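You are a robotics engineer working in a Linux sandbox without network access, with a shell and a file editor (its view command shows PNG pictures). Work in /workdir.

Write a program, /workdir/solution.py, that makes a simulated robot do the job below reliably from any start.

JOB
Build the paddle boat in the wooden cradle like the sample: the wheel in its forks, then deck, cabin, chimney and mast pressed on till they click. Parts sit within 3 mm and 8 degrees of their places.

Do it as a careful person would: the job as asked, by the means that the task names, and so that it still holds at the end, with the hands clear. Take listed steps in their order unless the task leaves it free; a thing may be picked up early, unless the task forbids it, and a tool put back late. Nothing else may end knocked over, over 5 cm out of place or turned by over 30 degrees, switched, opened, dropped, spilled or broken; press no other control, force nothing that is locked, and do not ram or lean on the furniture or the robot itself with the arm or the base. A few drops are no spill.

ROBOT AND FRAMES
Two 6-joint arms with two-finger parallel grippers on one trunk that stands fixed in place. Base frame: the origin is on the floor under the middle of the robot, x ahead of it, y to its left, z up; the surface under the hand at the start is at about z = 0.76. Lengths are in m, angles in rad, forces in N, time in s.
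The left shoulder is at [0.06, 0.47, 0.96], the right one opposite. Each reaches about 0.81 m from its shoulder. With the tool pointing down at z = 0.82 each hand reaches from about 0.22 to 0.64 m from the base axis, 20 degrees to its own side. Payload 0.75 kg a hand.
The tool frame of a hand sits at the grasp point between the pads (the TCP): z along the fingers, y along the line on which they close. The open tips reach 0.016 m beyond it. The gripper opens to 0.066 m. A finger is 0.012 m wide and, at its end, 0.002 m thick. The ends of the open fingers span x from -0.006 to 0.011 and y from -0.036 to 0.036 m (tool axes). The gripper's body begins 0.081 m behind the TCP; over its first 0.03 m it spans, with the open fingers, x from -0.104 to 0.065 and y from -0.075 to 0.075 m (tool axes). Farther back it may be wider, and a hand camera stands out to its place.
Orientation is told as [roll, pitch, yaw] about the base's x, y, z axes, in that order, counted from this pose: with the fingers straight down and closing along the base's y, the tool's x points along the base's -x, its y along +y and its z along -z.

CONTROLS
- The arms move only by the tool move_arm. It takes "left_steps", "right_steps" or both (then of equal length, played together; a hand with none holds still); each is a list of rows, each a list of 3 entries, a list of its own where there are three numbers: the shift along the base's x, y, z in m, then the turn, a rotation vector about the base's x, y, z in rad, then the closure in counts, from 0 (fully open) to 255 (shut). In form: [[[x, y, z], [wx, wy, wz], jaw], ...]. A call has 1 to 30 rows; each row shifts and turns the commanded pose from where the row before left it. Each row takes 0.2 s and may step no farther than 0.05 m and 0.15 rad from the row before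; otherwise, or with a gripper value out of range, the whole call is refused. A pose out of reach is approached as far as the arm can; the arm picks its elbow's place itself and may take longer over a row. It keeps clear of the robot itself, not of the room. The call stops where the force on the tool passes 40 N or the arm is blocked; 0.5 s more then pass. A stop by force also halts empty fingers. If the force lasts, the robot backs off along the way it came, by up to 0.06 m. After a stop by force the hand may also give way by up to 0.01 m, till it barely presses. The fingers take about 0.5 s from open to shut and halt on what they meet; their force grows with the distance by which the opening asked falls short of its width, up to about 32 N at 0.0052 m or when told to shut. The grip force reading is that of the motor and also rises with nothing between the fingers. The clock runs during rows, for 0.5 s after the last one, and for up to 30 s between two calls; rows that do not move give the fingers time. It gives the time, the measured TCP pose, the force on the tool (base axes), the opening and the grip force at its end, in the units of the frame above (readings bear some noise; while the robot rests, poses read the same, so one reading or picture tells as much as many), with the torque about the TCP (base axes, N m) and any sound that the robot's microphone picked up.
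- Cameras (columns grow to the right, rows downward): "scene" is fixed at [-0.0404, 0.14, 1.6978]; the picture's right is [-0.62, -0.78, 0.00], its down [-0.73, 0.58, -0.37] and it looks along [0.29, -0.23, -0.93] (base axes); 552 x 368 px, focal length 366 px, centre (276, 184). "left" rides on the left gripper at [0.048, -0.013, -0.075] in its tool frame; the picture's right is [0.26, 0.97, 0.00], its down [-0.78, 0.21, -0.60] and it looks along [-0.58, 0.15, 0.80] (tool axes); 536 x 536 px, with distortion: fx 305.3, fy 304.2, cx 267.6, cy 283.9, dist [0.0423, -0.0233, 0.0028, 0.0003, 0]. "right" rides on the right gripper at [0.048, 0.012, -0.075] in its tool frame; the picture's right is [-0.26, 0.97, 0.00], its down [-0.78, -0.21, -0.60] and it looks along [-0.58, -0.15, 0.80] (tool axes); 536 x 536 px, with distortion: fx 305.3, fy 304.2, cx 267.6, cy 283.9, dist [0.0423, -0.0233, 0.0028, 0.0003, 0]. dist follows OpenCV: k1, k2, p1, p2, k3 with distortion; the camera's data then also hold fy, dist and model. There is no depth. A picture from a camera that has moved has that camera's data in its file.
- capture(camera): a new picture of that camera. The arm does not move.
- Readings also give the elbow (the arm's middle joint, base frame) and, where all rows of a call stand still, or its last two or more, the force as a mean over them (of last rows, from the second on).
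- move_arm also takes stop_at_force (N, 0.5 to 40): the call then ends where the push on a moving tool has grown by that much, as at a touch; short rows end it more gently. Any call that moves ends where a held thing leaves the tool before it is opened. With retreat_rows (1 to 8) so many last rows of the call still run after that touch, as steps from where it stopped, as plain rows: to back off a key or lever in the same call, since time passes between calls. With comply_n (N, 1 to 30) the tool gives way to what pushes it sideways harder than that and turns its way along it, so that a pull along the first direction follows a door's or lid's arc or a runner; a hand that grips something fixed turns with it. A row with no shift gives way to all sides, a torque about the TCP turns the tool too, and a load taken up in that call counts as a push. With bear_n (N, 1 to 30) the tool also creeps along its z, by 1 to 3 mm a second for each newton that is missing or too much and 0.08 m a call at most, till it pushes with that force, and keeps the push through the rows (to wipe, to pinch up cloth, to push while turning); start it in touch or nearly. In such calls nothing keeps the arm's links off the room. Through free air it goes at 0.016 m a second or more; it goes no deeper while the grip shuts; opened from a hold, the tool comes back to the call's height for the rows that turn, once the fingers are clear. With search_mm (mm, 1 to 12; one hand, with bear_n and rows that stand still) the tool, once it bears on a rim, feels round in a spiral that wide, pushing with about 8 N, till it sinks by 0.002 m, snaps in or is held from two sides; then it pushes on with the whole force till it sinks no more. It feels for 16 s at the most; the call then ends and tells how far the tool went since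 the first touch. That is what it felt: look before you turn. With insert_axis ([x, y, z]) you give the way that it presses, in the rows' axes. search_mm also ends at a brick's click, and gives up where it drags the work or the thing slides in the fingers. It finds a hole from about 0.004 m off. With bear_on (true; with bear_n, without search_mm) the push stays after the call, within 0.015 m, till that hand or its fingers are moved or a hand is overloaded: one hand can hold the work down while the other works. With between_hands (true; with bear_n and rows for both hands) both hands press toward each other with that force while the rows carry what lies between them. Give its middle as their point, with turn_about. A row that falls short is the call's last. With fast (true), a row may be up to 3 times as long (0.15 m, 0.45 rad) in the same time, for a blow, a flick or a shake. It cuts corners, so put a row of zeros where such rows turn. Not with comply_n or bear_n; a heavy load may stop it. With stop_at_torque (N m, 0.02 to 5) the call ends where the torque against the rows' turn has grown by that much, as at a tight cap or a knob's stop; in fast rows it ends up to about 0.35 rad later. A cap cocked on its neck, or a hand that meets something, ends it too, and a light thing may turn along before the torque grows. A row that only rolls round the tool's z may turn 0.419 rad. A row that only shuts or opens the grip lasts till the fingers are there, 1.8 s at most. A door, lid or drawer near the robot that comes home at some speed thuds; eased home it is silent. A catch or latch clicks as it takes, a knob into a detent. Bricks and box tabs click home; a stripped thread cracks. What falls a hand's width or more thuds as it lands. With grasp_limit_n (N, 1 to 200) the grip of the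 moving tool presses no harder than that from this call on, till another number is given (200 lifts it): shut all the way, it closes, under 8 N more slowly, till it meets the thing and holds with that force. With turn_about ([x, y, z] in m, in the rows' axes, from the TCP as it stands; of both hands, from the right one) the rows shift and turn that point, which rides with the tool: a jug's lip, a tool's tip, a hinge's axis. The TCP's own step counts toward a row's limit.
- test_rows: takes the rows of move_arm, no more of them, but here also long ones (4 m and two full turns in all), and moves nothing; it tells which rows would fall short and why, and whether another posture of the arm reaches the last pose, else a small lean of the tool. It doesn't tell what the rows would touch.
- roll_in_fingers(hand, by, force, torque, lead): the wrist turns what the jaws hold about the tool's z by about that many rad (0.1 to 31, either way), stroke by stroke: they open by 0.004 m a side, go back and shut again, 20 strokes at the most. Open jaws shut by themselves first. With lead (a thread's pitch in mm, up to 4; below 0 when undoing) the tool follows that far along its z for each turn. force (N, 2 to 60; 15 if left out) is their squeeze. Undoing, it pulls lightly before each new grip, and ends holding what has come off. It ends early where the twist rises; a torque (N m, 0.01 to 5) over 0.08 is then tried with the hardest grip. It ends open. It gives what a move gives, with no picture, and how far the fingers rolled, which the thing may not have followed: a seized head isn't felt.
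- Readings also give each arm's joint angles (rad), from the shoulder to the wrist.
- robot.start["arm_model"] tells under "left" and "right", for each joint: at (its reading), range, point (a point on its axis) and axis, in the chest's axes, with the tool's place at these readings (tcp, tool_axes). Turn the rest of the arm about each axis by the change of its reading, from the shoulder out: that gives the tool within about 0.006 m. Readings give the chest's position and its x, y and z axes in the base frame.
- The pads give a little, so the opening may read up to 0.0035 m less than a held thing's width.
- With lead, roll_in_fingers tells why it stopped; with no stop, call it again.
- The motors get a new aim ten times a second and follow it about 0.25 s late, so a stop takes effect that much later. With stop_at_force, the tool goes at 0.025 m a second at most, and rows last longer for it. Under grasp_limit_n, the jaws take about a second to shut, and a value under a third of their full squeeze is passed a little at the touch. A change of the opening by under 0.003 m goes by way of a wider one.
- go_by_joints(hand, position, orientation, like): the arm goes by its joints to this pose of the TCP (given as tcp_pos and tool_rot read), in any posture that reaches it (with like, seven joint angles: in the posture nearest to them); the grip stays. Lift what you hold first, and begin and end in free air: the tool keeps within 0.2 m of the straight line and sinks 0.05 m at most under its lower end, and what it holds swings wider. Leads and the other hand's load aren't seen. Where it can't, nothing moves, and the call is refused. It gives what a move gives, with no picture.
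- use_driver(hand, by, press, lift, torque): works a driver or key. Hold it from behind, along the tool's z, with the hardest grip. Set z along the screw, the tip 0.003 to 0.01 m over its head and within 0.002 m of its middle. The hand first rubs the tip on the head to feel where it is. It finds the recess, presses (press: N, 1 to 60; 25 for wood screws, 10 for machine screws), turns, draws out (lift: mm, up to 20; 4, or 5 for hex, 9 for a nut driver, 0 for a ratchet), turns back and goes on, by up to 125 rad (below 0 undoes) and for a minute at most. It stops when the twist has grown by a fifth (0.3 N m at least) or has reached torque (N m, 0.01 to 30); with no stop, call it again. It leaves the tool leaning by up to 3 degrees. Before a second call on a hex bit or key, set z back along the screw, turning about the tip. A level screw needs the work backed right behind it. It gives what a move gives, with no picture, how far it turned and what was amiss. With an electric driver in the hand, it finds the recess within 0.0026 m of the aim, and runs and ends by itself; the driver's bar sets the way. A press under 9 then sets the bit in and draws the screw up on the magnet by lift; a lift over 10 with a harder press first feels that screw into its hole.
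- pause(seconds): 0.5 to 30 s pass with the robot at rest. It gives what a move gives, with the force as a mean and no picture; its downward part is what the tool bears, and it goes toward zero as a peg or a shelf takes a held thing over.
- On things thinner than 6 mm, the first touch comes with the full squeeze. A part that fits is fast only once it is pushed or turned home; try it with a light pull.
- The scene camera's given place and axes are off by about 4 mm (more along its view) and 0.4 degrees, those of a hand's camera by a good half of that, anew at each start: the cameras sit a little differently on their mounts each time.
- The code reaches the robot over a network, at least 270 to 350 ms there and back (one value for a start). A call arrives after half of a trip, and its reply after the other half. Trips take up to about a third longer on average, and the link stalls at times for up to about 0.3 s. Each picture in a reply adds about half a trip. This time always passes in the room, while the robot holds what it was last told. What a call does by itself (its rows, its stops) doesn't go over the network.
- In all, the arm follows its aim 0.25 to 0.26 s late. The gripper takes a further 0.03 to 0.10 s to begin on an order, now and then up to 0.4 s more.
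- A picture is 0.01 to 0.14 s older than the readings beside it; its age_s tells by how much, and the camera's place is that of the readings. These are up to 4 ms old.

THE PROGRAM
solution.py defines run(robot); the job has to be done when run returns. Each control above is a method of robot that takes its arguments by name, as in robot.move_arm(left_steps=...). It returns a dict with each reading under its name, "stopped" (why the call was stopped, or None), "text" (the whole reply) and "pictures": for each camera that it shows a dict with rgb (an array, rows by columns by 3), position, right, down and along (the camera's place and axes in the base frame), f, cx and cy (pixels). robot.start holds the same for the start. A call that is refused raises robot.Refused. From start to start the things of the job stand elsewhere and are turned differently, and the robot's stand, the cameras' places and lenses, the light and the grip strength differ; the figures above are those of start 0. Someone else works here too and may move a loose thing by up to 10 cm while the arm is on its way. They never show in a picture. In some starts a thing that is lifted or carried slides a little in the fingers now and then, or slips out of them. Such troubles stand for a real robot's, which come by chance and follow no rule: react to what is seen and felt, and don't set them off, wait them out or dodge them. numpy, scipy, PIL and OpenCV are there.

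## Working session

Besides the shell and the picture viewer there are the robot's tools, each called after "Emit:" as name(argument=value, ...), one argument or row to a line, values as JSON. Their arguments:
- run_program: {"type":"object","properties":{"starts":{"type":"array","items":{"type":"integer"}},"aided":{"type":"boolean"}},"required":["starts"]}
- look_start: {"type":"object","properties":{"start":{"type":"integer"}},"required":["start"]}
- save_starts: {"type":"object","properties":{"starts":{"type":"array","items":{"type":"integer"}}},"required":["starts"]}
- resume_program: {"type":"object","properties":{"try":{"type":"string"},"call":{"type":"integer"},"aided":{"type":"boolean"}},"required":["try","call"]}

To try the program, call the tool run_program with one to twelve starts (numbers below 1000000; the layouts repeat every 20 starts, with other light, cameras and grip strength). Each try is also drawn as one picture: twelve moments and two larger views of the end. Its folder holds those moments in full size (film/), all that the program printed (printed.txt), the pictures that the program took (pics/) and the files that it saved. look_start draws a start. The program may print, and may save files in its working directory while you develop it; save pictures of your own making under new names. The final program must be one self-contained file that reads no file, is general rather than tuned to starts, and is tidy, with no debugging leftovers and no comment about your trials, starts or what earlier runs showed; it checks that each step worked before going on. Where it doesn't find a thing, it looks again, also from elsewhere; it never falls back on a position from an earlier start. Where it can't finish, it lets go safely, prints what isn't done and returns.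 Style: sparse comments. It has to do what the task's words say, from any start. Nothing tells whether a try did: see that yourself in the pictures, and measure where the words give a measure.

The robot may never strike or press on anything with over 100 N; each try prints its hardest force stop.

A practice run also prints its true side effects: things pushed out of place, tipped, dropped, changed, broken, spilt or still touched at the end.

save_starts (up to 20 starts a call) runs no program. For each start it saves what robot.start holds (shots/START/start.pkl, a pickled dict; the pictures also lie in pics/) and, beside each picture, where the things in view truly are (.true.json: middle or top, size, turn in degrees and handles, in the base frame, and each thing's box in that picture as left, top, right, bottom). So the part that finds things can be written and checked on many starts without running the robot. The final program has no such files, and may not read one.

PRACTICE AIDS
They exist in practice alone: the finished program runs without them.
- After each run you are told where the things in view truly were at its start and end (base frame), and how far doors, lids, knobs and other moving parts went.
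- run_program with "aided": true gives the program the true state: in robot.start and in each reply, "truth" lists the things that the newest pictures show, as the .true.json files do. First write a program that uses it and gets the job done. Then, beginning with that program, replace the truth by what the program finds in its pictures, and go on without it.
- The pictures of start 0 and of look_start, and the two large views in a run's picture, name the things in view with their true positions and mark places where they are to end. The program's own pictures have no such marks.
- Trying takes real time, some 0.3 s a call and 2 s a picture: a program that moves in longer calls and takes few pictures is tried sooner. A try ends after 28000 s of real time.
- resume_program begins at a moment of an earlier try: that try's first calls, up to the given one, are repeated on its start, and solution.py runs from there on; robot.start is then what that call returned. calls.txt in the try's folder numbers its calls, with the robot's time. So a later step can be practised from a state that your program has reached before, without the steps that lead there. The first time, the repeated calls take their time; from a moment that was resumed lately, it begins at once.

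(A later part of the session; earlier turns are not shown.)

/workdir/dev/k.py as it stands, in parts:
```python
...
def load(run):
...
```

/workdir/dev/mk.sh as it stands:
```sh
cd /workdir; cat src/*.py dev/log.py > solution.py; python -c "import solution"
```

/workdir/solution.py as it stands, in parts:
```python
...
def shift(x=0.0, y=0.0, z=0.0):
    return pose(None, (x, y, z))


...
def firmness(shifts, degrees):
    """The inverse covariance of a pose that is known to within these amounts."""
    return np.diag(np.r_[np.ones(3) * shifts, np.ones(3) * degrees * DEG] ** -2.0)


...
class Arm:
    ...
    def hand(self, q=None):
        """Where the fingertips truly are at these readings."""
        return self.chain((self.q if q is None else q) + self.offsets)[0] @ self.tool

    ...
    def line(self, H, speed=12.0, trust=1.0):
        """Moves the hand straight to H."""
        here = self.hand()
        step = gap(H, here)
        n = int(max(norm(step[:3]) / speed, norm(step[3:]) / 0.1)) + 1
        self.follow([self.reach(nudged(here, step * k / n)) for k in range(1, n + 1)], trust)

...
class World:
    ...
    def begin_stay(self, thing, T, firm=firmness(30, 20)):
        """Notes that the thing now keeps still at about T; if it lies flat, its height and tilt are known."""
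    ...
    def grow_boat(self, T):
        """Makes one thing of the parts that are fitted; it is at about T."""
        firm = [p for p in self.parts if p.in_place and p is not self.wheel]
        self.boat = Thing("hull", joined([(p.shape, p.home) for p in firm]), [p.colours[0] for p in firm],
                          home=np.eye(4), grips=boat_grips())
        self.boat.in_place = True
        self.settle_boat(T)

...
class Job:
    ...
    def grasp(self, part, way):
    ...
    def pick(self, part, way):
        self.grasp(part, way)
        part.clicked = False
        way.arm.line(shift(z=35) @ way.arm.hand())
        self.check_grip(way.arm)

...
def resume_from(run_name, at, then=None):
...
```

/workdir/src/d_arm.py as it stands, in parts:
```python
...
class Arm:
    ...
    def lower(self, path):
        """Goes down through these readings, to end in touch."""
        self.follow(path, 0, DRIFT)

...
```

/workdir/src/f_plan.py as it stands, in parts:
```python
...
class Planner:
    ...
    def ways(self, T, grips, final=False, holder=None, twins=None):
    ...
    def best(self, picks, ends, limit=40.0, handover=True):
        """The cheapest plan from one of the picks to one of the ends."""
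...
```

```bash
cd /workdir; cat src/d_arm.py; cat dev/log.py
```

```text
# ---------------------------------------------------------------- the arms

JOINTS = [0, 1, 3, 4, 5, 6]
DOWNWARD = np.diag([-1.0, 1.0, -1.0])
TIPS = shift(3.2, 0, 16.3)
# A joint comes to rest short of its command by its play, and gives way to the arm's weight.
PLAY = np.array([0.0027, 0.0185, 0.0075, 0.0023, 0.0032, 0.003])
SAG = np.array([0.0, 0.0225, 0.009, 0.14, 0.035, 0.0])
STIFFNESS = np.array([500.0, 500, 500, 100, 100, 100])
RUN_UP = np.array([0.008, 0.025, 0.015, 0.01, 0.01, 0.012])
DRIFT = np.array([0.0, 0.0, 0.0, 0.0, -0.0027, 0.0])
LIFT = np.array([0.0, -1.0, 0.0, 0.0, 1.0, 0.0])


class Trouble(Exception):
    """A step did not work; the job goes on from what is then seen."""


class Link:
    """The robot, with its latest readings."""

    def __init__(self, robot):
        self.robot, self.reading = robot, robot.start
        self.snaps = self.pops = 0

    def call(self, control, **arguments):
        try:
            self.reading = getattr(self.robot, control)(**arguments)
        except self.robot.Refused as why:
            raise Trouble(f"the robot refused a move: {why}")
        heard = str(self.reading.get("heard"))
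        self.snaps += heard.count("snap") + heard.count("click")
        self.pops += heard.count("pop")
        dbg(self.reading.get("heard") and "  heard " + heard, self.reading["stopped"])
        return self.reading

    def picture(self, camera):
        return self.robot.capture(camera=camera)["pictures"][camera]


def jaw_counts(width):
    return int(np.clip(round(255 * (1 - width / 66)), 0, 255))


def attitude(yaw, lean=0.0):
    """The hand's turn: pointing down, leant away from its camera, then turned about the vertical."""
    return rot_z(yaw) @ rot_y(-lean) @ DOWNWARD


class Arm:
    def __init__(self, link, side):
        self.link, self.side = link, side
        start = link.robot.start
        model = start["arm_model"][side]
        chest = pose(np.array(start["chest axes"]).T, 1000 * np.array(start["chest position"]))
        self.at = np.array(model["at"])[JOINTS]
        self.limits = np.array(model["range"])[JOINTS] + [0.12, -0.12]
        self.limits[2, 0], self.limits[4, 0] = 0.3, 0.3
        self.points = apply(chest, 1000 * np.array(model["point"])[JOINTS])
        self.axes = unit(np.array(model["axis"])[JOINTS] @ chest[:3, :3].T)
        u, _, vt = np.linalg.svd(np.array(model["tool_axes"]).T)
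        self.tcp = chest @ pose(u @ vt, 1000 * np.array(model["tcp"]))
        self.shoulder = self.points[1]
        self.wrist = apply(inv(self.tcp), self.points[4])
        self.offsets, self.tool = np.zeros(6), TIPS
        self.sign = np.sign(self.shoulder[1])
        self.camera = inv(self.tcp_read()) @ View(start["pictures"][side]).pose
        self.mount, self.known = inv(TIPS) @ self.camera, None
        self.aim, self.jaw = self.q, 0
        self.held = self.grip = self.taken = None

    def tcp_read(self):
        turn, place = (self.link.reading[self.side + key] for key in ("_tool_rot", "_tcp_pos"))
        return pose(Rotation.from_euler("xyz", turn).as_matrix() @ DOWNWARD, 1000 * np.array(place))

    def angles_at(self, T):
        """The joint angles as a reading of the TCP tells them, which is finer than their own reading."""
        q = np.array(self.link.reading[self.side + "_joint angles"])[JOINTS]
        for _ in range(2):
            here, axes, points = self.chain(q)
            q = q + np.linalg.solve(np.c_[np.cross(axes, here[:3, 3] - points), axes].T, gap(T, here))
        return q

    @property
    def q(self):
        if self.known is None or self.known[0] is not self.link.reading:
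            self.known = self.link.reading, self.angles_at(self.tcp_read())
        return self.known[1].copy()

    @property
    def width(self):
        return 1000 * self.link.reading[self.side + "_gripper_width"]

    @property
    def borne(self):
        """The upward push on the hand."""
        return self.link.reading[self.side + "_force"][2]

    def chain(self, q):
        """The TCP's pose and the joints' axes and places at these angles."""
        R, p = np.eye(3), np.zeros(3)
        axes, points = np.zeros((6, 3)), np.zeros((6, 3))
        for k in range(6):
            axes[k], points[k] = R @ self.axes[k], R @ self.points[k] + p
            R = R @ rot(self.axes[k] * (q[k] - self.at[k]))
            p = points[k] - R @ self.points[k]
        return pose(R, p) @ self.tcp, axes, points

    def hand(self, q=None):
        """Where the fingertips truly are at these readings."""
        return self.chain((self.q if q is None else q) + self.offsets)[0] @ self.tool

    def jacobian(self, q, point):
        _, axes, points = self.chain(q + self.offsets)
        return np.c_[np.cross(axes, point - points), axes].T

    def solve(self, H):
        """The readings at which the hand is at H, with the elbow up, or None."""
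        T = H @ inv(self.tool)
        a, d = self.axes, np.zeros(6)
        upper, fore = self.points[2] - self.shoulder, self.points[4] - self.points[2]
        goal = apply(T, self.wrist) - self.shoulder
        bend = (goal @ goal - upper @ upper - fore @ fore) / (2 * norm(upper) * norm(fore))
        if abs(bend) > 1:
            return None
        d[0] = turn_about(a[0], upper + fore, goal)
        d[2] = np.arccos(bend) - turn_about(a[2], upper, fore)
        R1, R3 = rot(a[0] * d[0]), rot(a[2] * d[2])
        d[1] = turn_about(a[1], upper + R3 @ fore, R1.T @ goal)
        M = (R1 @ rot(a[1] * d[1]) @ R3).T @ T[:3, :3] @ self.tcp[:3, :3].T
        d[4] = np.arccos(np.clip(a[3] @ M @ a[5], -1, 1)) - turn_about(a[4], a[3], a[5])
        R5 = rot(a[4] * d[4])
        d[3] = turn_about(a[3], R5 @ a[5], M @ a[5])
        d[5] = turn_about(a[5], a[4], (rot(a[3] * d[3]) @ R5).T @ M @ a[4])
        q = wrap(self.at + d - self.offsets)
        return q if self.allows(q) else None

    def allows(self, q, margin=0.0):
        return bool(((q > self.limits[:, 0] + margin) & (q < self.limits[:, 1] - margin)).all())

    def strain(self, q):
        """How awkward a posture is."""
        return float((max(0, 1.35 - q[2]) / 0.35) ** 2 + (max(0, 0.7 - q[4]) / 0.35) ** 2
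                     + (max(0, q[4] - 1.9) / 0.2) ** 2 + (q[3] / 2.2) ** 2 + (q[5] / 2.7) ** 6)

    def sag(self, q):
        T, axes, points = self.chain(q)
        masses = ((points[2], 2, 0.9), (points[4], 4, 0.9), (apply(T, (0, 0, -110)), 6, 1.0))
        return SAG * [sum(m * cross(p - points[k], UP) @ axes[k] for p, last, m in masses if k < last) / 1000
                      for k in range(6)]

    def send(self, aims, **options):
        """Plays commanded joint angles, a row or more for each."""
        rows, last = [], self.chain(self.aim)[0]
        for a, b in zip([self.aim] + aims, aims):
            step = gap(self.chain(b)[0], last)
            n = int(max(norm(step[:3]) / 46, norm(step[3:]) / 0.138)) + 1
            for k in range(1, n + 1):
                T = self.chain(a + (b - a) * k / n)[0]
                step, last = gap(T, last), T
                rows.append([(step[:3] / 1000).tolist(), step[3:].tolist(), self.jaw])
        for k in range(0, len(rows), 30):
            reply = self.link.call("move_arm", **{self.side + "_steps": rows[k:k + 30]}, **options)
            if reply["stopped"]:
                self.aim = self.q
                raise Trouble("the arm was stopped: " + reply["stopped"])
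        self.aim = aims[-1]

    def follow(self, path, trust=1.0, drift=0.0):
        """Moves through these readings, leading each joint by its play. Learns from where the joints end."""
        last, aims, way = self.q, [], np.zeros(6)
        for q in path:
            way = np.clip(way + (q - last) / 0.0006, -1, 1)
            aims.append(q + self.sag(q) + PLAY * way - drift)
            last = q
        self.send(aims + aims[-1:])
        lead = self.aim - self.q - self.sag(self.q)
        likely = np.where(np.abs(way) == 1, PLAY * way, np.clip(lead, -PLAY, PLAY))
        self.aim = self.aim + trust * (likely - lead)

    def lower(self, path):
        """Goes down through these readings, to end in touch."""
        self.follow(path, 0, DRIFT)

    def eased(self, a, b, speed):
        """Readings from a to b along which the hand starts and ends gently; speed in mm a row."""
        steps = [gap(self.hand(a + (b - a) * (k + 1) / 4), self.hand(a + (b - a) * k / 4)) for k in range(4)]
        n = int(1.25 * 4 * max(max(norm(s[:3]) / speed, norm(s[3:]) / 0.135) for s in steps)) + 1
        t = np.arange(1, n + 1) / n
        return [a + (b - a) * s for s in 0.5 * t + 0.5 * (3 * t * t - 2 * t ** 3)]

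    def line(self, H, speed=12.0, trust=1.0):
        """Moves the hand straight to H."""
        here = self.hand()
        step = gap(H, here)
        n = int(max(norm(step[:3]) / speed, norm(step[3:]) / 0.1)) + 1
        self.follow([self.reach(nudged(here, step * k / n)) for k in range(1, n + 1)], trust)

    def back_off(self, by, speed=10.0):
        """Draws the hand back along its fingers, or as nearly so as the arm can."""
        here = self.hand()
        inward = unit(self.shoulder - here[:3, 3]) * (1, 1, 0)
        ways = [unit(way + k * inward) for k in (0, 0.3, 1) for way in (-here[:3, 2], UP)]
        ends = [shift(*(by * way)) @ here for way in ways]
        self.line(next((H for H in ends if self.solve(H) is not None), ends[0]), speed)

    def creep(self, goal, joints, rest=None):
        """Brings some joints to the goal with a run-up, since they stick over short steps; the others keep to rest."""
        q = self.q
        moving = np.isin(np.arange(6), joints)
        goal = np.where(moving, goal, q)
        way = np.where((goal >= q) | np.isin(np.arange(6), (1, 2)), 1, -1)
        start = goal - way * np.maximum(RUN_UP, way * (goal - q)) * moving
        path = [start] * 2 * bool(norm(start - q) > 1e-9) + [start + (goal - start) * s for s in (0.4, 0.75, 1)]
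        self.follow(path, 0.6, 0.0 if rest is None else (q - rest) * ~moving)

    def trim(self, H, point, firm, joints):
        """The readings that bring the hand nearest to H by these joints alone, and the miss that is left."""
        q, P = self.q, shift(*point)
        for _ in range(2):
            here = self.hand(q) @ P
            J, r = self.jacobian(q, here[:3, 3])[:, joints], gap(H @ P, here)
            d = np.linalg.solve(J.T @ firm @ J, J.T @ firm @ r)
            q[joints] += d
        r = r - J @ d
        return q, float(np.sqrt(r @ firm @ r))

    def poise(self, H, point, firm, above):
        """Brings the hand to rest above H, so that the shoulder alone lowers it to there, as finely as firm says."""
        P = shift(*point)
        off = gap(H @ P, self.hand() @ P)
        if norm(off[:2]) > 7 or norm(off[3:]) > 4 * DEG:
            self.line(shift(z=max(-off[2], above + 5)) @ H, 6)
        for attempt in range(9):
            if self.trim(H, point, firm, [1])[1] < 1 + 0.1 * attempt:
                return
            q, left = self.trim(H, point, firm, [1, 3, 4, 5])
            high = gap(self.hand(np.where(np.arange(6) == 1, self.q, q)) @ P, H @ P)[2]
            if left < 0.75 + 0.05 * attempt and high > 0.6 * above:
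                self.creep(q, [k for k in (3, 4, 5) if abs(q[k] - self.q[k]) > 0.0008])
            else:
                q = self.reach(H)
                q[1] += above / self.jacobian(q, H[:3, 3])[2, 1]
                self.creep(q, range(6))

    def reach(self, H):
        q = self.solve(H)
        if q is None:
            raise Trouble("the place is out of reach")
        return q

    def push(self, q, point, force):
        """Makes a point of the hand, which was in touch at the readings q, bear down with about this force."""
        torque = -force * self.jacobian(q, apply(self.hand(q), point))[2] / 1000
        self.send([q + self.sag(q) + torque / STIFFNESS + PLAY * np.clip(torque / STIFFNESS / PLAY, -1, 1)] * 3)

    def steered(self, H, point):
        """The readings to aim at so that the wrist slides a point, which is in touch, to its place at H."""
        q = self.trim(H, point, firmness((0.3, 0.3, 2), 2), [3, 4, 5])[0]
        return q + PLAY * np.clip((q - self.q) / 0.002, -1, 1)

    def wipe(self, step, force):
        """Moves by the step while bearing down."""
        rows = [[(s * step / 1000).tolist(), [0, 0, 0], self.jaw] for s in [0] * 3 + [1 / 8] * 8]
        self.link.call("move_arm", **{self.side + "_steps": rows}, bear_n=force)
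        self.aim = self.q + self.sag(self.q)

    def set_jaw(self, width, relax=False):
        self.jaw, q = jaw_counts(width), self.q
        self.send([q + self.sag(q) if relax else self.aim] * 5)

    def view(self, picture=None):
        view = View(picture or self.link.picture(self.side))
        view.arm, view.q, view.opening = self, self.angles_at(view.pose @ inv(self.camera)), self.width
        return self.place_view(view)

    def place_view(self, view):
        view.pose = self.hand(view.q) @ self.mount
        view.blind = grown(view.paint(finger_solids(view.opening), self.hand(view.q)), 2)
        return view

    def fit_mount(self, views):
        """Finds the camera's place on the hand from the outline of the fingers."""
        mount, firm = self.mount, firmness(2.5, 0.15)
        for reaches in ((25, 18, 12), (8, 5, 3, 2)):
            info, pull = np.zeros((6, 6)), np.zeros(6)
            for view in views:
                bare = copy.copy(view)
                bare.pose, bare.blind = mount, np.zeros_like(view.blind)
                camera = pose(None, mount[:3, 3])
                fingers = joined([(Shape(finger_solids(view.opening)), inv(camera))], 1.5)
                fit = Fit([bare], fingers, camera, firm, reaches)
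                if fit.share > 0.4:
                    info += fit.info
                    pull += fit.info @ gap(fit.pose, camera)
            d = np.linalg.solve(info + firm, pull)
            mount = nudged(mount, -d)
        self.mount = mount


# ---- dev logging
import pickle as _pickle, time as _time, traceback as _tb
np.set_printoptions(precision=2, suppress=True, linewidth=200)
LOG = []
import io as _io
_DBG = _io.StringIO()
NOTES = []
def note(kind, **k):
    NOTES.append(dict(kind=kind, at=len(LOG), **k))
def dbg(*a):
    a = [x for x in a if x is not None]
    if a: print(f'[{len(LOG)}/{sum(l[0] == "capture" for l in LOG)}]', *[round(float(x), 2) if isinstance(x, (float, np.floating)) else x for x in a], file=_DBG, flush=True)
def mmdeg(g): return np.round(g / [1, 1, 1, DEG, DEG, DEG], 1)
def dbg2(*a): pass
class Recorder:
    def __init__(self, robot):
        self._r, self.start, self.Refused = robot, robot.start, robot.Refused
    def __getattr__(self, name):
        def f(**k):
            try:
                r = getattr(self._r, name)(**k)
            except self.Refused as e:
                LOG.append((name, k, str(e))); raise
            LOG.append((name, k, {**r, 'pictures': {c: {a: b for a, b in p.items() if a != 'rgb'} for c, p in (r.get('pictures') or {}).items()}}))
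            return r
        return f
_send = Arm.send
def _logged_send(self, aims, **o):
    q0, a0 = self.q, self.aim
    out = _send(self, aims, **o)
    note('send', side=self.side, q0=q0, aim0=a0, aims=aims, q=self.q, held=self.held and self.held.name, options=o)
    return out
Arm.send = _logged_send
_run = run
def run(robot):
    t = _time.time()
    try:
        rec = Recorder(robot); _run(rec)
    except BaseException:
        _tb.print_exc(file=__import__('sys').stdout)
    finally:
        if type(robot).__name__ != 'Replay':
            _pickle.dump(dict(start=rec.start, first=robot.start, log=LOG, notes=NOTES), open('log.pkl', 'wb'))
        open('dbg.txt', 'w').write(_DBG.getvalue())
        print('calls', len(LOG), 'pictures', sum(l[0] == 'capture' for l in LOG), 'real', round(_time.time() - t), 'cpu', round(_time.process_time()))
_JOB = []
_ji = Job.__init__
def _job_init(self, robot):
    _ji(self, robot); _JOB.append(self)
Job.__init__ = _job_init
def _npic(): return sum(l[0] == 'capture' for l in LOG)
def _snapshot():
    W = _JOB[-1].world
    return dict(things={t.name: (t.pose, t.stay is not None, t.in_place) for t in W.things}, boat=W.boat and W.boat.pose,
                boat_parts=W.boat and W.boat.colours, table=W.table, uncluttered=W.uncluttered, feet=W.feet, snaps=W.link.snaps, pops=W.link.pops, pressed=_JOB[-1].pressed, skew=_JOB[-1].skew, adrift=W.adrift, clicked={t.name: t.clicked for t in W.things}, surveyed=_JOB[-1].surveyed,
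                stays=[(st.pose, st.anchor, st.firm, [(a.side, q, se, w) for a, q, se, w in st.sights], next(('boat' if t is W.boat else t.name for t in W.things + [W.boat] if t and t.stay is st), None)) for st in W.stays],
                arms={a.side: dict(offsets=a.offsets, tool=a.tool, mount=a.mount, grip=a.grip, taken=a.taken, held=a.held and a.held.name, aim=a.aim, jaw=a.jaw) for a in W.arms})
_pic = Link.picture
def _logged_picture(self, camera):
    note('state', n=_npic(), **_snapshot())
    p = _pic(self, camera); p['n'] = _npic() - 1
    return p
Link.picture = _logged_picture
_vi = View.__init__
def _view_init(self, p):
    _vi(self, p); self.n = p.get('n', -1)
View.__init__ = _view_init
_fi = Fit.__init__
def _name(shape):
    W = _JOB[-1].world
    return 'boat' if W.boat and W.boat.shape is shape else next((t.name for t in W.things if t.shape is shape), None)
def _fit_init(self, views, shape, T, firm, reaches=(8, 5, 3, 2), others=()):
    _fi(self, views, shape, T, firm, reaches, others)
    note('fit', caller=__import__('sys')._getframe(1).f_code.co_name, name=_name(shape), views=[(v.n, v.pose) for v in views], start=T, firm=firm,
         reaches=reaches, others=[(_name(s), S) for s, S in others], pose=self.pose, share=self.share, count=self.count, inner=self.inner,
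         boat_parts=_JOB[-1].world.boat and _JOB[-1].world.boat.colours)
Fit.__init__ = _fit_init
_tr = Trouble.__init__
def _trouble_init(self, *a):
    _tr(self, *a)
    dbg('!!', *a)
    if _JOB: note('trouble', why=a, n=_npic(), stack=_tb.format_stack(limit=6), **_snapshot())
Trouble.__init__ = _trouble_init
_step = Job.step
def _logged_step(self):
    note('step', n=_npic(), **_snapshot())
    return _step(self)
Job.step = _logged_step
def revive(job, s):
    W = job.world; W.table = s['table']; W.uncluttered = s.get('uncluttered', np.full(s['table'].shape, 30.)); W.feet = s['feet']; W.link.snaps = s.get('snaps', s.get('latched')); W.link.pops = s.get('pops', 0); job.pressed = s.get('pressed'); job.skew = s.get('skew', 0.0); job.surveyed = s['surveyed']
    for t in W.things: t.pose, _, t.in_place = s['things'][t.name]; t.clicked = s.get('clicked', {}).get(t.name, t.in_place)
    if s['boat'] is not None: W.grow_boat(s['boat']); W.boat.in_place = not s.get('adrift')
    W.stays = []
    for P, A, firm, sights, name in s['stays']:
        st = Stay(A, firm); st.pose = P; st.sights = [(W.arms[a == 'right'], q, se, w) for a, q, se, w in sights]; W.stays.append(st)
        for t in W.things + [W.boat]:
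            if t and ('boat' if t is W.boat else t.name) == name: t.stay = st
    for a in W.arms:
        for k, v in s['arms'][a.side].items(): setattr(a, k, v)
        a.held = next((p for p in W.parts if p.name == a.held), None)
def resume_from(run_name, at, then=None):
    def _run2(robot):
        L = _pickle.load(open('/workdir/runs/' + run_name + '/log.pkl', 'rb'))
        now, robot.start = robot.start, L['start']
        job = Job(robot); job.link.reading = now
        revive(job, next(x for x in L['notes'] if x['kind'] in ('step', 'state') and x['at'] == at))
        (then or Job.build)(job)
    globals()['_run'] = _run2
```

```bash
cd /workdir/dev; cat > t20.py <<'E'
import pickle,sys
L=pickle.load(open('/workdir/runs/'+sys.argv[1]+'/log.pkl','rb'))
for i,(n,k,r) in enumerate(L['log']):
    if isinstance(r,dict) and r.get('heard'): print(i+1,n,repr(r['heard']), r['t'], [l for l in r['text'].split('\n') if 'hear' in l.lower()])
E
python t20.py 044_start4156; echo; python t20.py 043_start2141; echo; cd ..; grep -h "heard" runs/04[234]*/dbg.txt | sed 's/^\[[0-9/]*\] *//' | sort | uniq -c
```

```text
183 move_arm 'snap' 426.6 ['heard: snap']
239 move_arm 'snap' 544.8 ['heard: snap']
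370 move_arm 'snap' 845.1 ['heard: snap']

142 move_arm 'snap' 351.7 ['heard: snap']
171 move_arm 'snap, pop' 414.7 ['heard: snap, pop']
194 move_arm 'snap' 466.8 ['heard: snap']
380 move_arm 'snap' 861.0 ['heard: snap']
462 move_arm 'snap' 1036.5 ['heard: snap']
495 move_arm 'snap' 1104.9 ['heard: snap']

      6 heard pop
    146 heard snap
      1 heard snap, pop
```

View /workdir/runs/044_start4156/film.png

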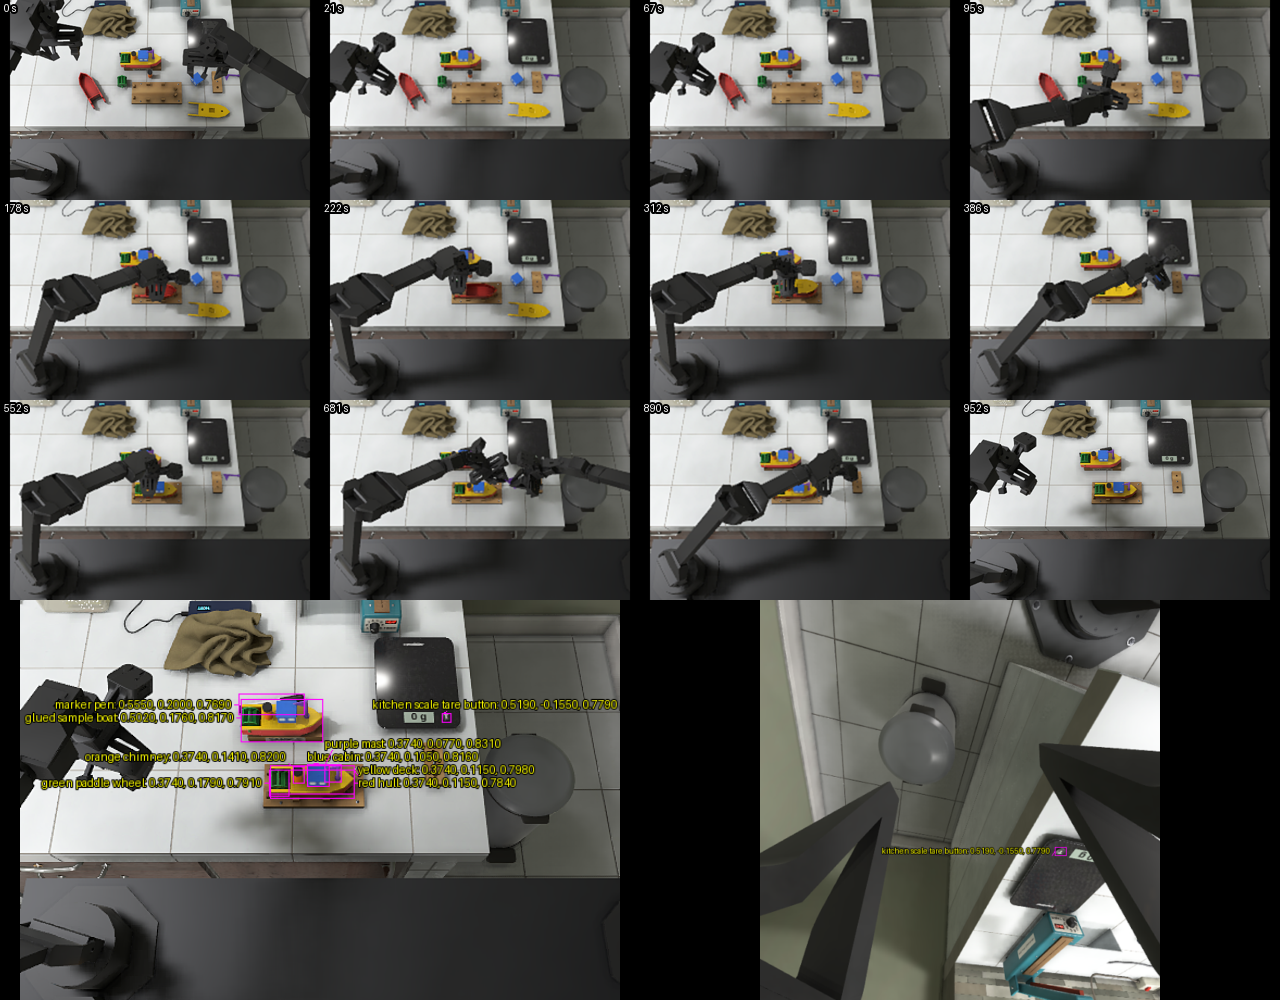

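```bash
cd /workdir/dev; python - <<'E'
import pickle
L=pickle.load(open('/workdir/runs/044_start4156/log.pkl','rb'))
print([(s['kind'],s['at']) for s in L['notes'] if s['kind'] in('step','state') and 175<s['at']<225])
E
cd /workdir; sh dev/mk.sh; cat >> solution.py <<'E'

def _lift(job):
    world = job.world; part = world.cabin
    planner, T = Planner(world, part), part.pose
    plan = planner.best(planner.ways(T, part.grips), planner.fittings, handover=False)
    part.in_place = False
    world.grow_boat(world.boat.pose)
    world.begin_stay(part, T, firmness(0.5, (0.5, 0.5, 5)))
    arm = plan.pick.arm
    job.grasp(part, plan.pick)
    arm.line(shift(z=35) @ arm.hand(), 6)
    print('snaps', job.link.snaps, 'pops', job.link.pops)
resume_from('044_start4156', 187, _lift)
E
cat src/f_plan.py
```

```text
[('state', 181), ('state', 184), ('state', 186), ('step', 187), ('state', 188), ('state', 200), ('state', 210), ('state', 213), ('state', 215), ('state', 217)]


# ---------------------------------------------------------------- which hand holds a part how

BACK, GRAZE = 55.0, 1.7
SPARE = np.array([0.06, 0.06, 0.22, 0.1, 0.07, 0.12])
MOST_TILT, LEANS = 43 * DEG, (0, 20, -20, 36, -36)
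HANDOVER_COST, RELAY_COST = 4.0, 4.5


class Way:
    """An arm's grip on a part that is at T, to take it from there or to leave it there."""

    def __init__(self, arm, grip, T, twin, cost, final=False):
        self.arm, self.grip, self.pose, self.twin = arm, grip, T, twin
        self.cost, self.final = cost, final
        self.hand = T @ twin @ grip.pose
        self.opening = None


class Plan:
    """A pick and an end; between them a meeting of the hands, if the end is the other arm's."""

    def __init__(self, cost, pick, end, meeting=None):
        self.cost, self.pick, self.end, self.meeting = cost, pick, end, meeting


class Planner:
    def __init__(self, world, part):
        self.world, self.part = world, part
        self.meetings = {}
        self.fittings = self.ways(world.home(part), [g for g in part.grips if g.fits], True)

    @staticmethod
    def effort(arm, H, spare=SPARE):
        """The strain of having the hand at H and backing away from there; None if it is out of reach."""
        angles = [arm.solve(T) for T in (H, H @ shift(z=-BACK), shift(z=40) @ H)]
        if any(q is None or not arm.allows(q, spare) for q in angles):
            return None
        return (arm.strain(angles[0]) + arm.strain(angles[1])) / 2

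    def ways(self, T, grips, final=False, holder=None, twins=None):
        out = []
        for twin, grip in itertools.product(twins or self.part.twins, grips):
            H = T @ twin @ grip.pose
            tilt = np.arccos(np.clip(-H[2, 2], -1, 1))
            if tilt > MOST_TILT or abs(H[2, 1]) > 0.3:
                continue
            for arm in [holder] if holder else self.world.arms:
                effort = self.effort(arm, H, 0.03 if holder else SPARE)
                if effort is not None:
                    cost = grip.cost + effort + (tilt / DEG / (22 if final else 30)) ** 2 + (H[2, 1] / 0.12) ** 2
                    out.append(Way(arm, grip, T, twin, cost + self.part.doubt(grip.pose), final))
        return sorted(out, key=lambda way: way.cost)

    def has_room(self, way):
        """Chooses the opening for a way and adds the cost of a tight spot."""
        if way.opening is None:
            way.opening, best = 0, 99.0
            world, grip = self.world, way.grip
            narrow = min(round(grip.width + 11), 66)
            openings = [(round(grip.opening), 0), (narrow, 0.7), (narrow - 4, 2 + 2 * way.final)]
            but = [self.part] + [t for t in world.parts if way.final and world.on_cradle(t)]
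            low = shift(z=GRAZE) @ way.hand
            can_shut = way.final or world.room(hand_shape(round(grip.width) + 2), low, but) > 0
            for opening, cost in openings if can_shut else ():
                hand = hand_shape(opening)
                if cost >= best or apply(low, hand.corners)[:, 2].min() < TABLE or world.room(hand, low, but) <= 0:
                    continue
                room = min(world.room(hand, shift(z=4) @ low @ shift(z=-d), but) for d in (0, 12, 30, BACK))
                cost += 6 * max(0, 1 - room / 7.5) ** 2 if way.final else 3 * max(0, 1 - room / 5.5) ** 2
                clear = world.least_on(world.uncluttered, apply(low, np.outer((0.5, -0.5), opening * Y)))
                cost += 4 * max(0, 1 - clear / 10)
                if room > 0.8 and cost < best:
                    way.opening, best = opening, cost
            way.cost += best
        return way.opening > 0

    def meeting(self, giver, taker):
        """Where and how two hands can both hold the part: the cost, its pose and the twin for the taker."""
        key = (giver.arm, giver.grip, taker.grip)
        if key not in self.meetings:
            twins = self.part.twins[::max(len(self.part.twins) // 8, 1)]
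            found = (self.meeting_place(giver, taker, twin) for twin in twins)
            self.meetings[key] = min((m for m in found if m), key=lambda m: m[0], default=None)
        return self.meetings[key]

    def meeting_place(self, giver, taker, twin):
        A, B = giver.grip.pose, twin @ taker.grip.pose
        first, second = hand_shape(round(giver.grip.width + 14)), hand_shape(round(taker.grip.opening))
        apart = min(distance(first, A, second, B @ shift(z=-d)) for d in (0, 15, 35))
        if angle_between(A[:3, 2], B[:3, 2]) < 75 * DEG or apart < 5:
            return None
        across = unit(A[:3, 2] - B[:3, 2]) * -giver.arm.sign
        up = -unit(A[:3, 2] + B[:3, 2] + 0.01 * A[:3, 0])
        up = unit(up - across * (up @ across))
        level, middle, found = np.array([cross(across, up), across, up]), (A[:3, 3] + B[:3, 3]) / 2, []
        for yaw, roll, pitch in itertools.product((0, -30, 30), (0, -20, 20), range(-150, 181, 30)):
            R = rot_z(yaw * DEG) @ rot_x(roll * DEG) @ rot_y(pitch * DEG) @ level
            if max(R[2] @ A[:3, 2], R[2] @ B[:3, 2]) > 0.1:
                continue
            for x, height in itertools.product((0, 70), (95, 130, 170)):
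                T = pose(R, (self.world.cradle.pose[0, 3] + x, 0, TABLE + height) - R @ middle)
                efforts = [self.effort(giver.arm, T @ A), self.effort(taker.arm, T @ B)]
                if None not in efforts:
                    found.append((sum(efforts) + height / 100 + 2 * max(0, 1 - apart / 12), T))
        for cost, T in sorted(found, key=lambda t: t[0]):
            shapes = [(first, T @ A), (second, T @ B), (second, T @ B @ shift(z=-BACK)), (self.part.shape, T)]
            if all(self.world.room(s, S, [self.part]) > 25 and apply(S, s.corners)[:, 2].min() > TABLE + 55
                   for s, S in shapes):
                return cost, T, twin
        return None

    def best(self, picks, ends, limit=40.0, handover=True):
        """The cheapest plan from one of the picks to one of the ends."""
        best = None
        for pick in picks:
            for end in ends:
                if end.arm is pick.arm and end.grip is pick.grip and pick.cost + end.cost < limit:
                    if self.has_room(pick) and self.has_room(end) and pick.cost + end.cost < limit:
                        best = Plan(pick.cost + end.cost, pick, end)
                        limit = best.cost
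        if handover and picks and ends and picks[0].cost + ends[0].cost + HANDOVER_COST < limit:
            givers, takers = self.shortlist(picks), self.shortlist(ends)
            pairs = [(a.cost + b.cost + HANDOVER_COST, a, b) for a in givers for b in takers if a.arm is not b.arm]
            for cost, pick, end in sorted(pairs, key=lambda t: t[0])[:60]:
                meeting = self.meeting(pick, end) if cost + 2 < limit else None
                if meeting and cost + meeting[0] < limit:
                    best = Plan(cost + meeting[0], pick, end, (meeting[1] @ inv(pick.twin), pick.twin @ meeting[2]))
                    limit = best.cost
        return best

    def shortlist(self, ways):
        """For each arm, the best few ways with different grips that have room."""
        out = {}
        for way in ways:
            key = (way.arm, way.grip)
            if key not in out and sum(arm is way.arm for arm, _ in out) < 8 and self.has_room(way):
                out[key] = way
        return list(out.values())

    def spots(self, avoid):
        """Poses in which the part can be laid on the bare table, the handiest first."""
        world, part, out = self.world, self.part, []
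        rests = part.rests[:2 if part is world.mast else 1]
        for x, y, spare in world.bare_spots(part):
            turns = (0,) if part.round and part is not world.wheel else range(0, 360, 30)
            for R, degrees in itertools.product(rests, turns):
                T = part.resting(rot_z(degrees * DEG) @ R, x, y, TABLE)
                if avoid is None or not world.alike(part, T, avoid, 30, 25):
                    reach = max(norm(np.array([x, y]) - arm.shoulder[:2]) for arm in world.arms)
                    out.append((reach / 60 + 3 * max(0, 1 - spare / 40), T))
        out = [t for t in sorted(out, key=lambda t: t[0]) if world.is_bare(part, t[1])]
        return [T for _, T in out[:60]]

    def relay(self, picks, limit, avoid):
        """The cheapest plan that lays the part down where it can then be taken and fitted."""
        best, found = None, []
        grips = list({way.grip for way in self.shortlist(picks)})
        for T in self.spots(avoid):
            onward = self.best(self.ways(T, self.part.grips), self.fittings, limit - RELAY_COST)
            if onward:
                found.append((onward.cost + RELAY_COST, T))
                plan = self.best(picks, self.ways(T, grips), limit - found[-1][0], handover=False)
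                if plan:
                    best, limit = plan, plan.cost + found[-1][0]
        for cost, T in sorted(found, key=lambda t: t[0])[:0 if best else 4]:
            plan = self.best(picks, self.ways(T, self.part.grips), limit - cost)
            if plan:
                best, limit = plan, plan.cost + cost
        return best

    @staticmethod
    def grip_as_held(arm):
        S = inv(arm.grip)
        return Grip(S[:3, 3], S[:3, 1], S[:3, 2], arm.width, min(arm.width + 22, 66), False)

    def way_as_held(self, arm, poses, final=False):
        """The best way to leave the held part at one of these poses as it sits in the fingers, or None."""
        grip = self.grip_as_held(arm)
        ways = sorted((way for T in poses for way in self.ways(T, [grip], final, arm)), key=lambda way: way.cost)
        return min(itertools.islice(filter(self.has_room, ways), 12), key=lambda way: way.cost, default=None)

    def way_down(self, arm):
        """How to leave the held part on the table: as it lies best, or else as it hangs."""
        world, part = self.world, self.part
        way = self.way_as_held(arm, self.spots(None))
        hanging = DOWNWARD @ arm.grip[:3, :3]
        level = TABLE + max(2.5 - apply(arm.grip, part.shape.corners)[:, 2].max(), 0)
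        here = arm.hand()[:2, 3]
        for x, y, _ in sorted(world.bare_spots(part), key=lambda s: norm(s[:2] - here) - 4 * min(s[2], 40)):
            poses = [part.resting(rot_z(a * DEG) @ hanging, x, y, level) for a in range(0, 360, 30)]
            way = way or self.way_as_held(arm, [T for T in poses if world.is_bare(part, T)])
            if way:
                return way
        raise Trouble(f"there is no room to put the {part.name} down")

    def boxed_in(self):
        """Whether the boat, once built, would leave no room to take the part from where it lies."""
        boat = self.world.sample.shape, self.world.cradle.pose
        picks = filter(self.has_room, self.ways(self.part.pose, self.part.grips))
        return all(distance(hand_shape(way.opening), way.hand, *boat) < 3 for way in picks)

    def ridge(self):
        """Points on the part's top along its length, each with the height of the underside there."""
        shape, T, out = self.part.shape, self.part.pose, []
        size = shape.high - shape.low
        length = size.max() * np.eye(3)[size.argmax()]
        for share in np.linspace(-0.42, 0.42, 11) if size.max() > 60 else (0, -0.2, 0.2):
            point = shape.middle * UP + share * length
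            top, under = (100 - 100 * shape.first_hit(point + 100 * s * T[2, :3], point[None])[0][0] for s in (1, -1))
            if min(top, under) > -20:
                out.append((apply(T, point) + top * UP, apply(T, point)[2] - under))
        return out

    def pinches(self):
        """Makeshift grips across any piece of the part, at any turn."""
        part, back, out = self.part, inv(self.part.pose), []
        across = np.arange(-33.0, 34)
        pads = np.array(list(itertools.product((-4.5, 0, 4.5), across, (-1.5, -5, -10, -16))))
        for (top, under), turn, lean in itertools.product(self.ridge(), range(0, 360, 20), LEANS):
            height = max(under + 1.2 + abs(lean) / 15, top[2] - 21)
            H = back @ pose(attitude(turn * DEG, lean * DEG), (*top[:2], height))
            within = pads[part.shape.depth(apply(H, pads)) < 0, 1]
            if len(within) and 4 < np.ptp(within) < 55:
                width, H = np.ptp(within) + 1, H @ shift(y=(within.min() + within.max()) / 2)
                touching = min(np.sum(within < within.min() + 2), np.sum(within > within.max() - 2))
                cost = 1.5 + 3 / touching + norm(H[:3, 3] - part.shape.middle) / 30
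                grip = Grip(H[:3, 3], H[:3, 1], H[:3, 2], width, min(width + 16, 66), False, cost)
                grip.leeway = max(width - 3, 4)
                if distance(hand_shape(round(grip.opening)), grip.pose, part.shape, np.eye(4)) > 2:
                    out.append(grip)
        return self.ways(part.pose, out, twins=[np.eye(4)])

    def plan(self, aside=False):
        """How to fit the part, or to bring it nearer to that; with aside, how to lay it out of the way.

        Where no end is found, the plan is a pick alone; where no hand can grip the part, there is none.
        """
        picks = self.ways(self.part.pose, self.part.grips)
        plan = None if aside else self.best(picks, self.fittings)
        if plan is None or plan.cost > RELAY_COST + 2 + 6 * (plan.meeting is not None):
            plan = self.relay(picks, plan.cost if plan else 40.0, self.part.pose) or plan
        if plan is None or self.part.doubt(plan.pick.grip.pose) > 2:
            picks = [way for way in picks + self.pinches() if self.part.doubt(way.grip.pose) < 4]
            pick = min(self.shortlist(sorted(picks, key=lambda way: way.cost)), key=lambda way: way.cost, default=None)
            return Plan(pick.cost, pick, None) if pick else None
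        return plan

    def drag(self):
        """The arm, the pose of its shut fingertips on the part and the step by which to draw it into the open."""
        world, part, middle = self.world, self.part, self.part.middle()
        steps, hands = [], []
        spots = [np.array([x, y, middle[2]]) for x, y, spare in world.bare_spots(part) if spare > 8]
        for spot in sorted(spots, key=lambda p: norm(p - middle))[:25]:
            step = unit(spot - middle) * np.clip(norm(spot - middle), 25, 50)
            room = min(world.room(part.shape, shift(*(s * step + 4 * UP)) @ part.pose, [part]) for s in (0.3, 0.6, 1))
            cost = 6 * max(0, 1 - room / 6) + min(norm(spot - arm.shoulder) for arm in world.arms) / 150
            steps.append((cost + norm(spot - middle) / 40, step))
        for (top, _), turn, lean in itertools.product(self.ridge(), range(0, 360, 30), LEANS):
            H = pose(attitude(turn * DEG, lean * DEG), top)
            cost = norm(top - middle) / 15 + (lean / 25) ** 2 + 2 * abs(H[:3, 0] @ part.pose[:3, 2])
            hands.append((cost + part.doubt(inv(part.pose) @ H), H))
        hands = [H for _, H in sorted(hands, key=lambda t: t[0]) if world.room(hand_shape(0), H, [part]) > 2]
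        for _, step in sorted(steps, key=lambda t: t[0])[:6]:
            for H, arm in itertools.product(hands, world.arms):
                poses = [shift(*v) @ H for v in (step, step / 2, ORIGIN, 30 * UP)]
                if all(self.effort(arm, T) is not None and world.room(hand_shape(0), T, [part]) > 2 for T in poses):
                    return arm, H, step
        raise Trouble(f"neither hand can get at the {part.name}")
```

Emit:
resume_program(
  try="044_start4156",
  call=187,
)

```text
start 4156: the program ran to its end; ended at 446 s after 9 calls; force stops 0; side effects: boat cabin is still touched; picture: runs/045_start4156/film.png
truly, at the start (base frame, m): red hull middle [0.387, 0.371, 0.774], turned 32.0 degrees; green paddle wheel middle [0.418, 0.249, 0.779], turned -86.0 degrees; yellow deck middle [0.302, -0.086, 0.766], turned -95.0 degrees; blue cabin middle [0.425, -0.044, 0.778], turned -145.0 degrees; orange chimney middle [0.447, 0.139, 0.782], turned -109.0 degrees; purple mast middle [0.441, -0.187, 0.764], turned 174.0 degrees; kitchen scale tare button middle [0.519, -0.155, 0.779], slid to -0.0 (shut 0.0, open 0.002); glued sample boat middle [0.502, 0.176, 0.817], turned -90.0 degrees; kitchen scale middle [0.605, -0.1, 0.769], turned -90.0 degrees; marker pen middle [0.555, 0.2, 0.769], turned -78.0 degrees; sealer timer middle [0.727, -0.017, 0.79], turned to -51.4 degrees (shut -120.0, open 120.0)
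truly, at the end (base frame, m): red hull middle [0.375, 0.114, 0.817], turned -90.0 degrees; green paddle wheel middle [0.374, 0.177, 0.824], turned -89.0 degrees; yellow deck middle [0.374, 0.114, 0.83], turned -90.0 degrees; blue cabin middle [0.374, 0.103, 0.849], turned -90.0 degrees; orange chimney middle [0.447, 0.139, 0.782], turned -109.0 degrees; purple mast middle [0.441, -0.187, 0.764], turned 174.0 degrees; glued sample boat middle [0.502, 0.176, 0.817], turned -90.0 degrees; marker pen middle [0.555, 0.2, 0.769], turned -78.0 degrees; kitchen scale tare button middle [0.519, -0.155, 0.779], slid to -0.0 (shut 0.0, open 0.002); kitchen scale middle [0.605, -0.1, 0.769], turned -90.0 degrees; sealer timer middle [0.727, -0.017, 0.79], turned to -51.4 degrees (shut -120.0, open 120.0); olive towel middle [0.695, 0.299, 0.781]
truly, parts that move: kitchen scale tare button slides from 0 (shut) to 2 (open) mm: -0 at the start, -0 to -0 on the way, -0 at the end; sealer timer turns from -120 (shut) to 120 (open) degrees: -51.4 at the start, -51.4 to -51.4 on the way, -51.4 at the end; top stock drawer slides from 0 (shut) to 475 (open) mm: 0 at the start, 0 to 0 on the way, 0 at the end; second stock drawer slides from 0 (shut) to 475 (open) mm: 0 at the start, 0 to 0 on the way, 0 at the end; tool cupboard door turns from 0 (shut) to 108 (open) degrees: 0 at the start, 0 to 0 on the way, 0 at the end; sealer arm turns from -20 (shut) to 0 (open) degrees: -20 at the start, -20 to -20 on the way, -20 at the end
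snaps 1 pops 0
calls 9 pictures 2 real 12 cpu 2
```

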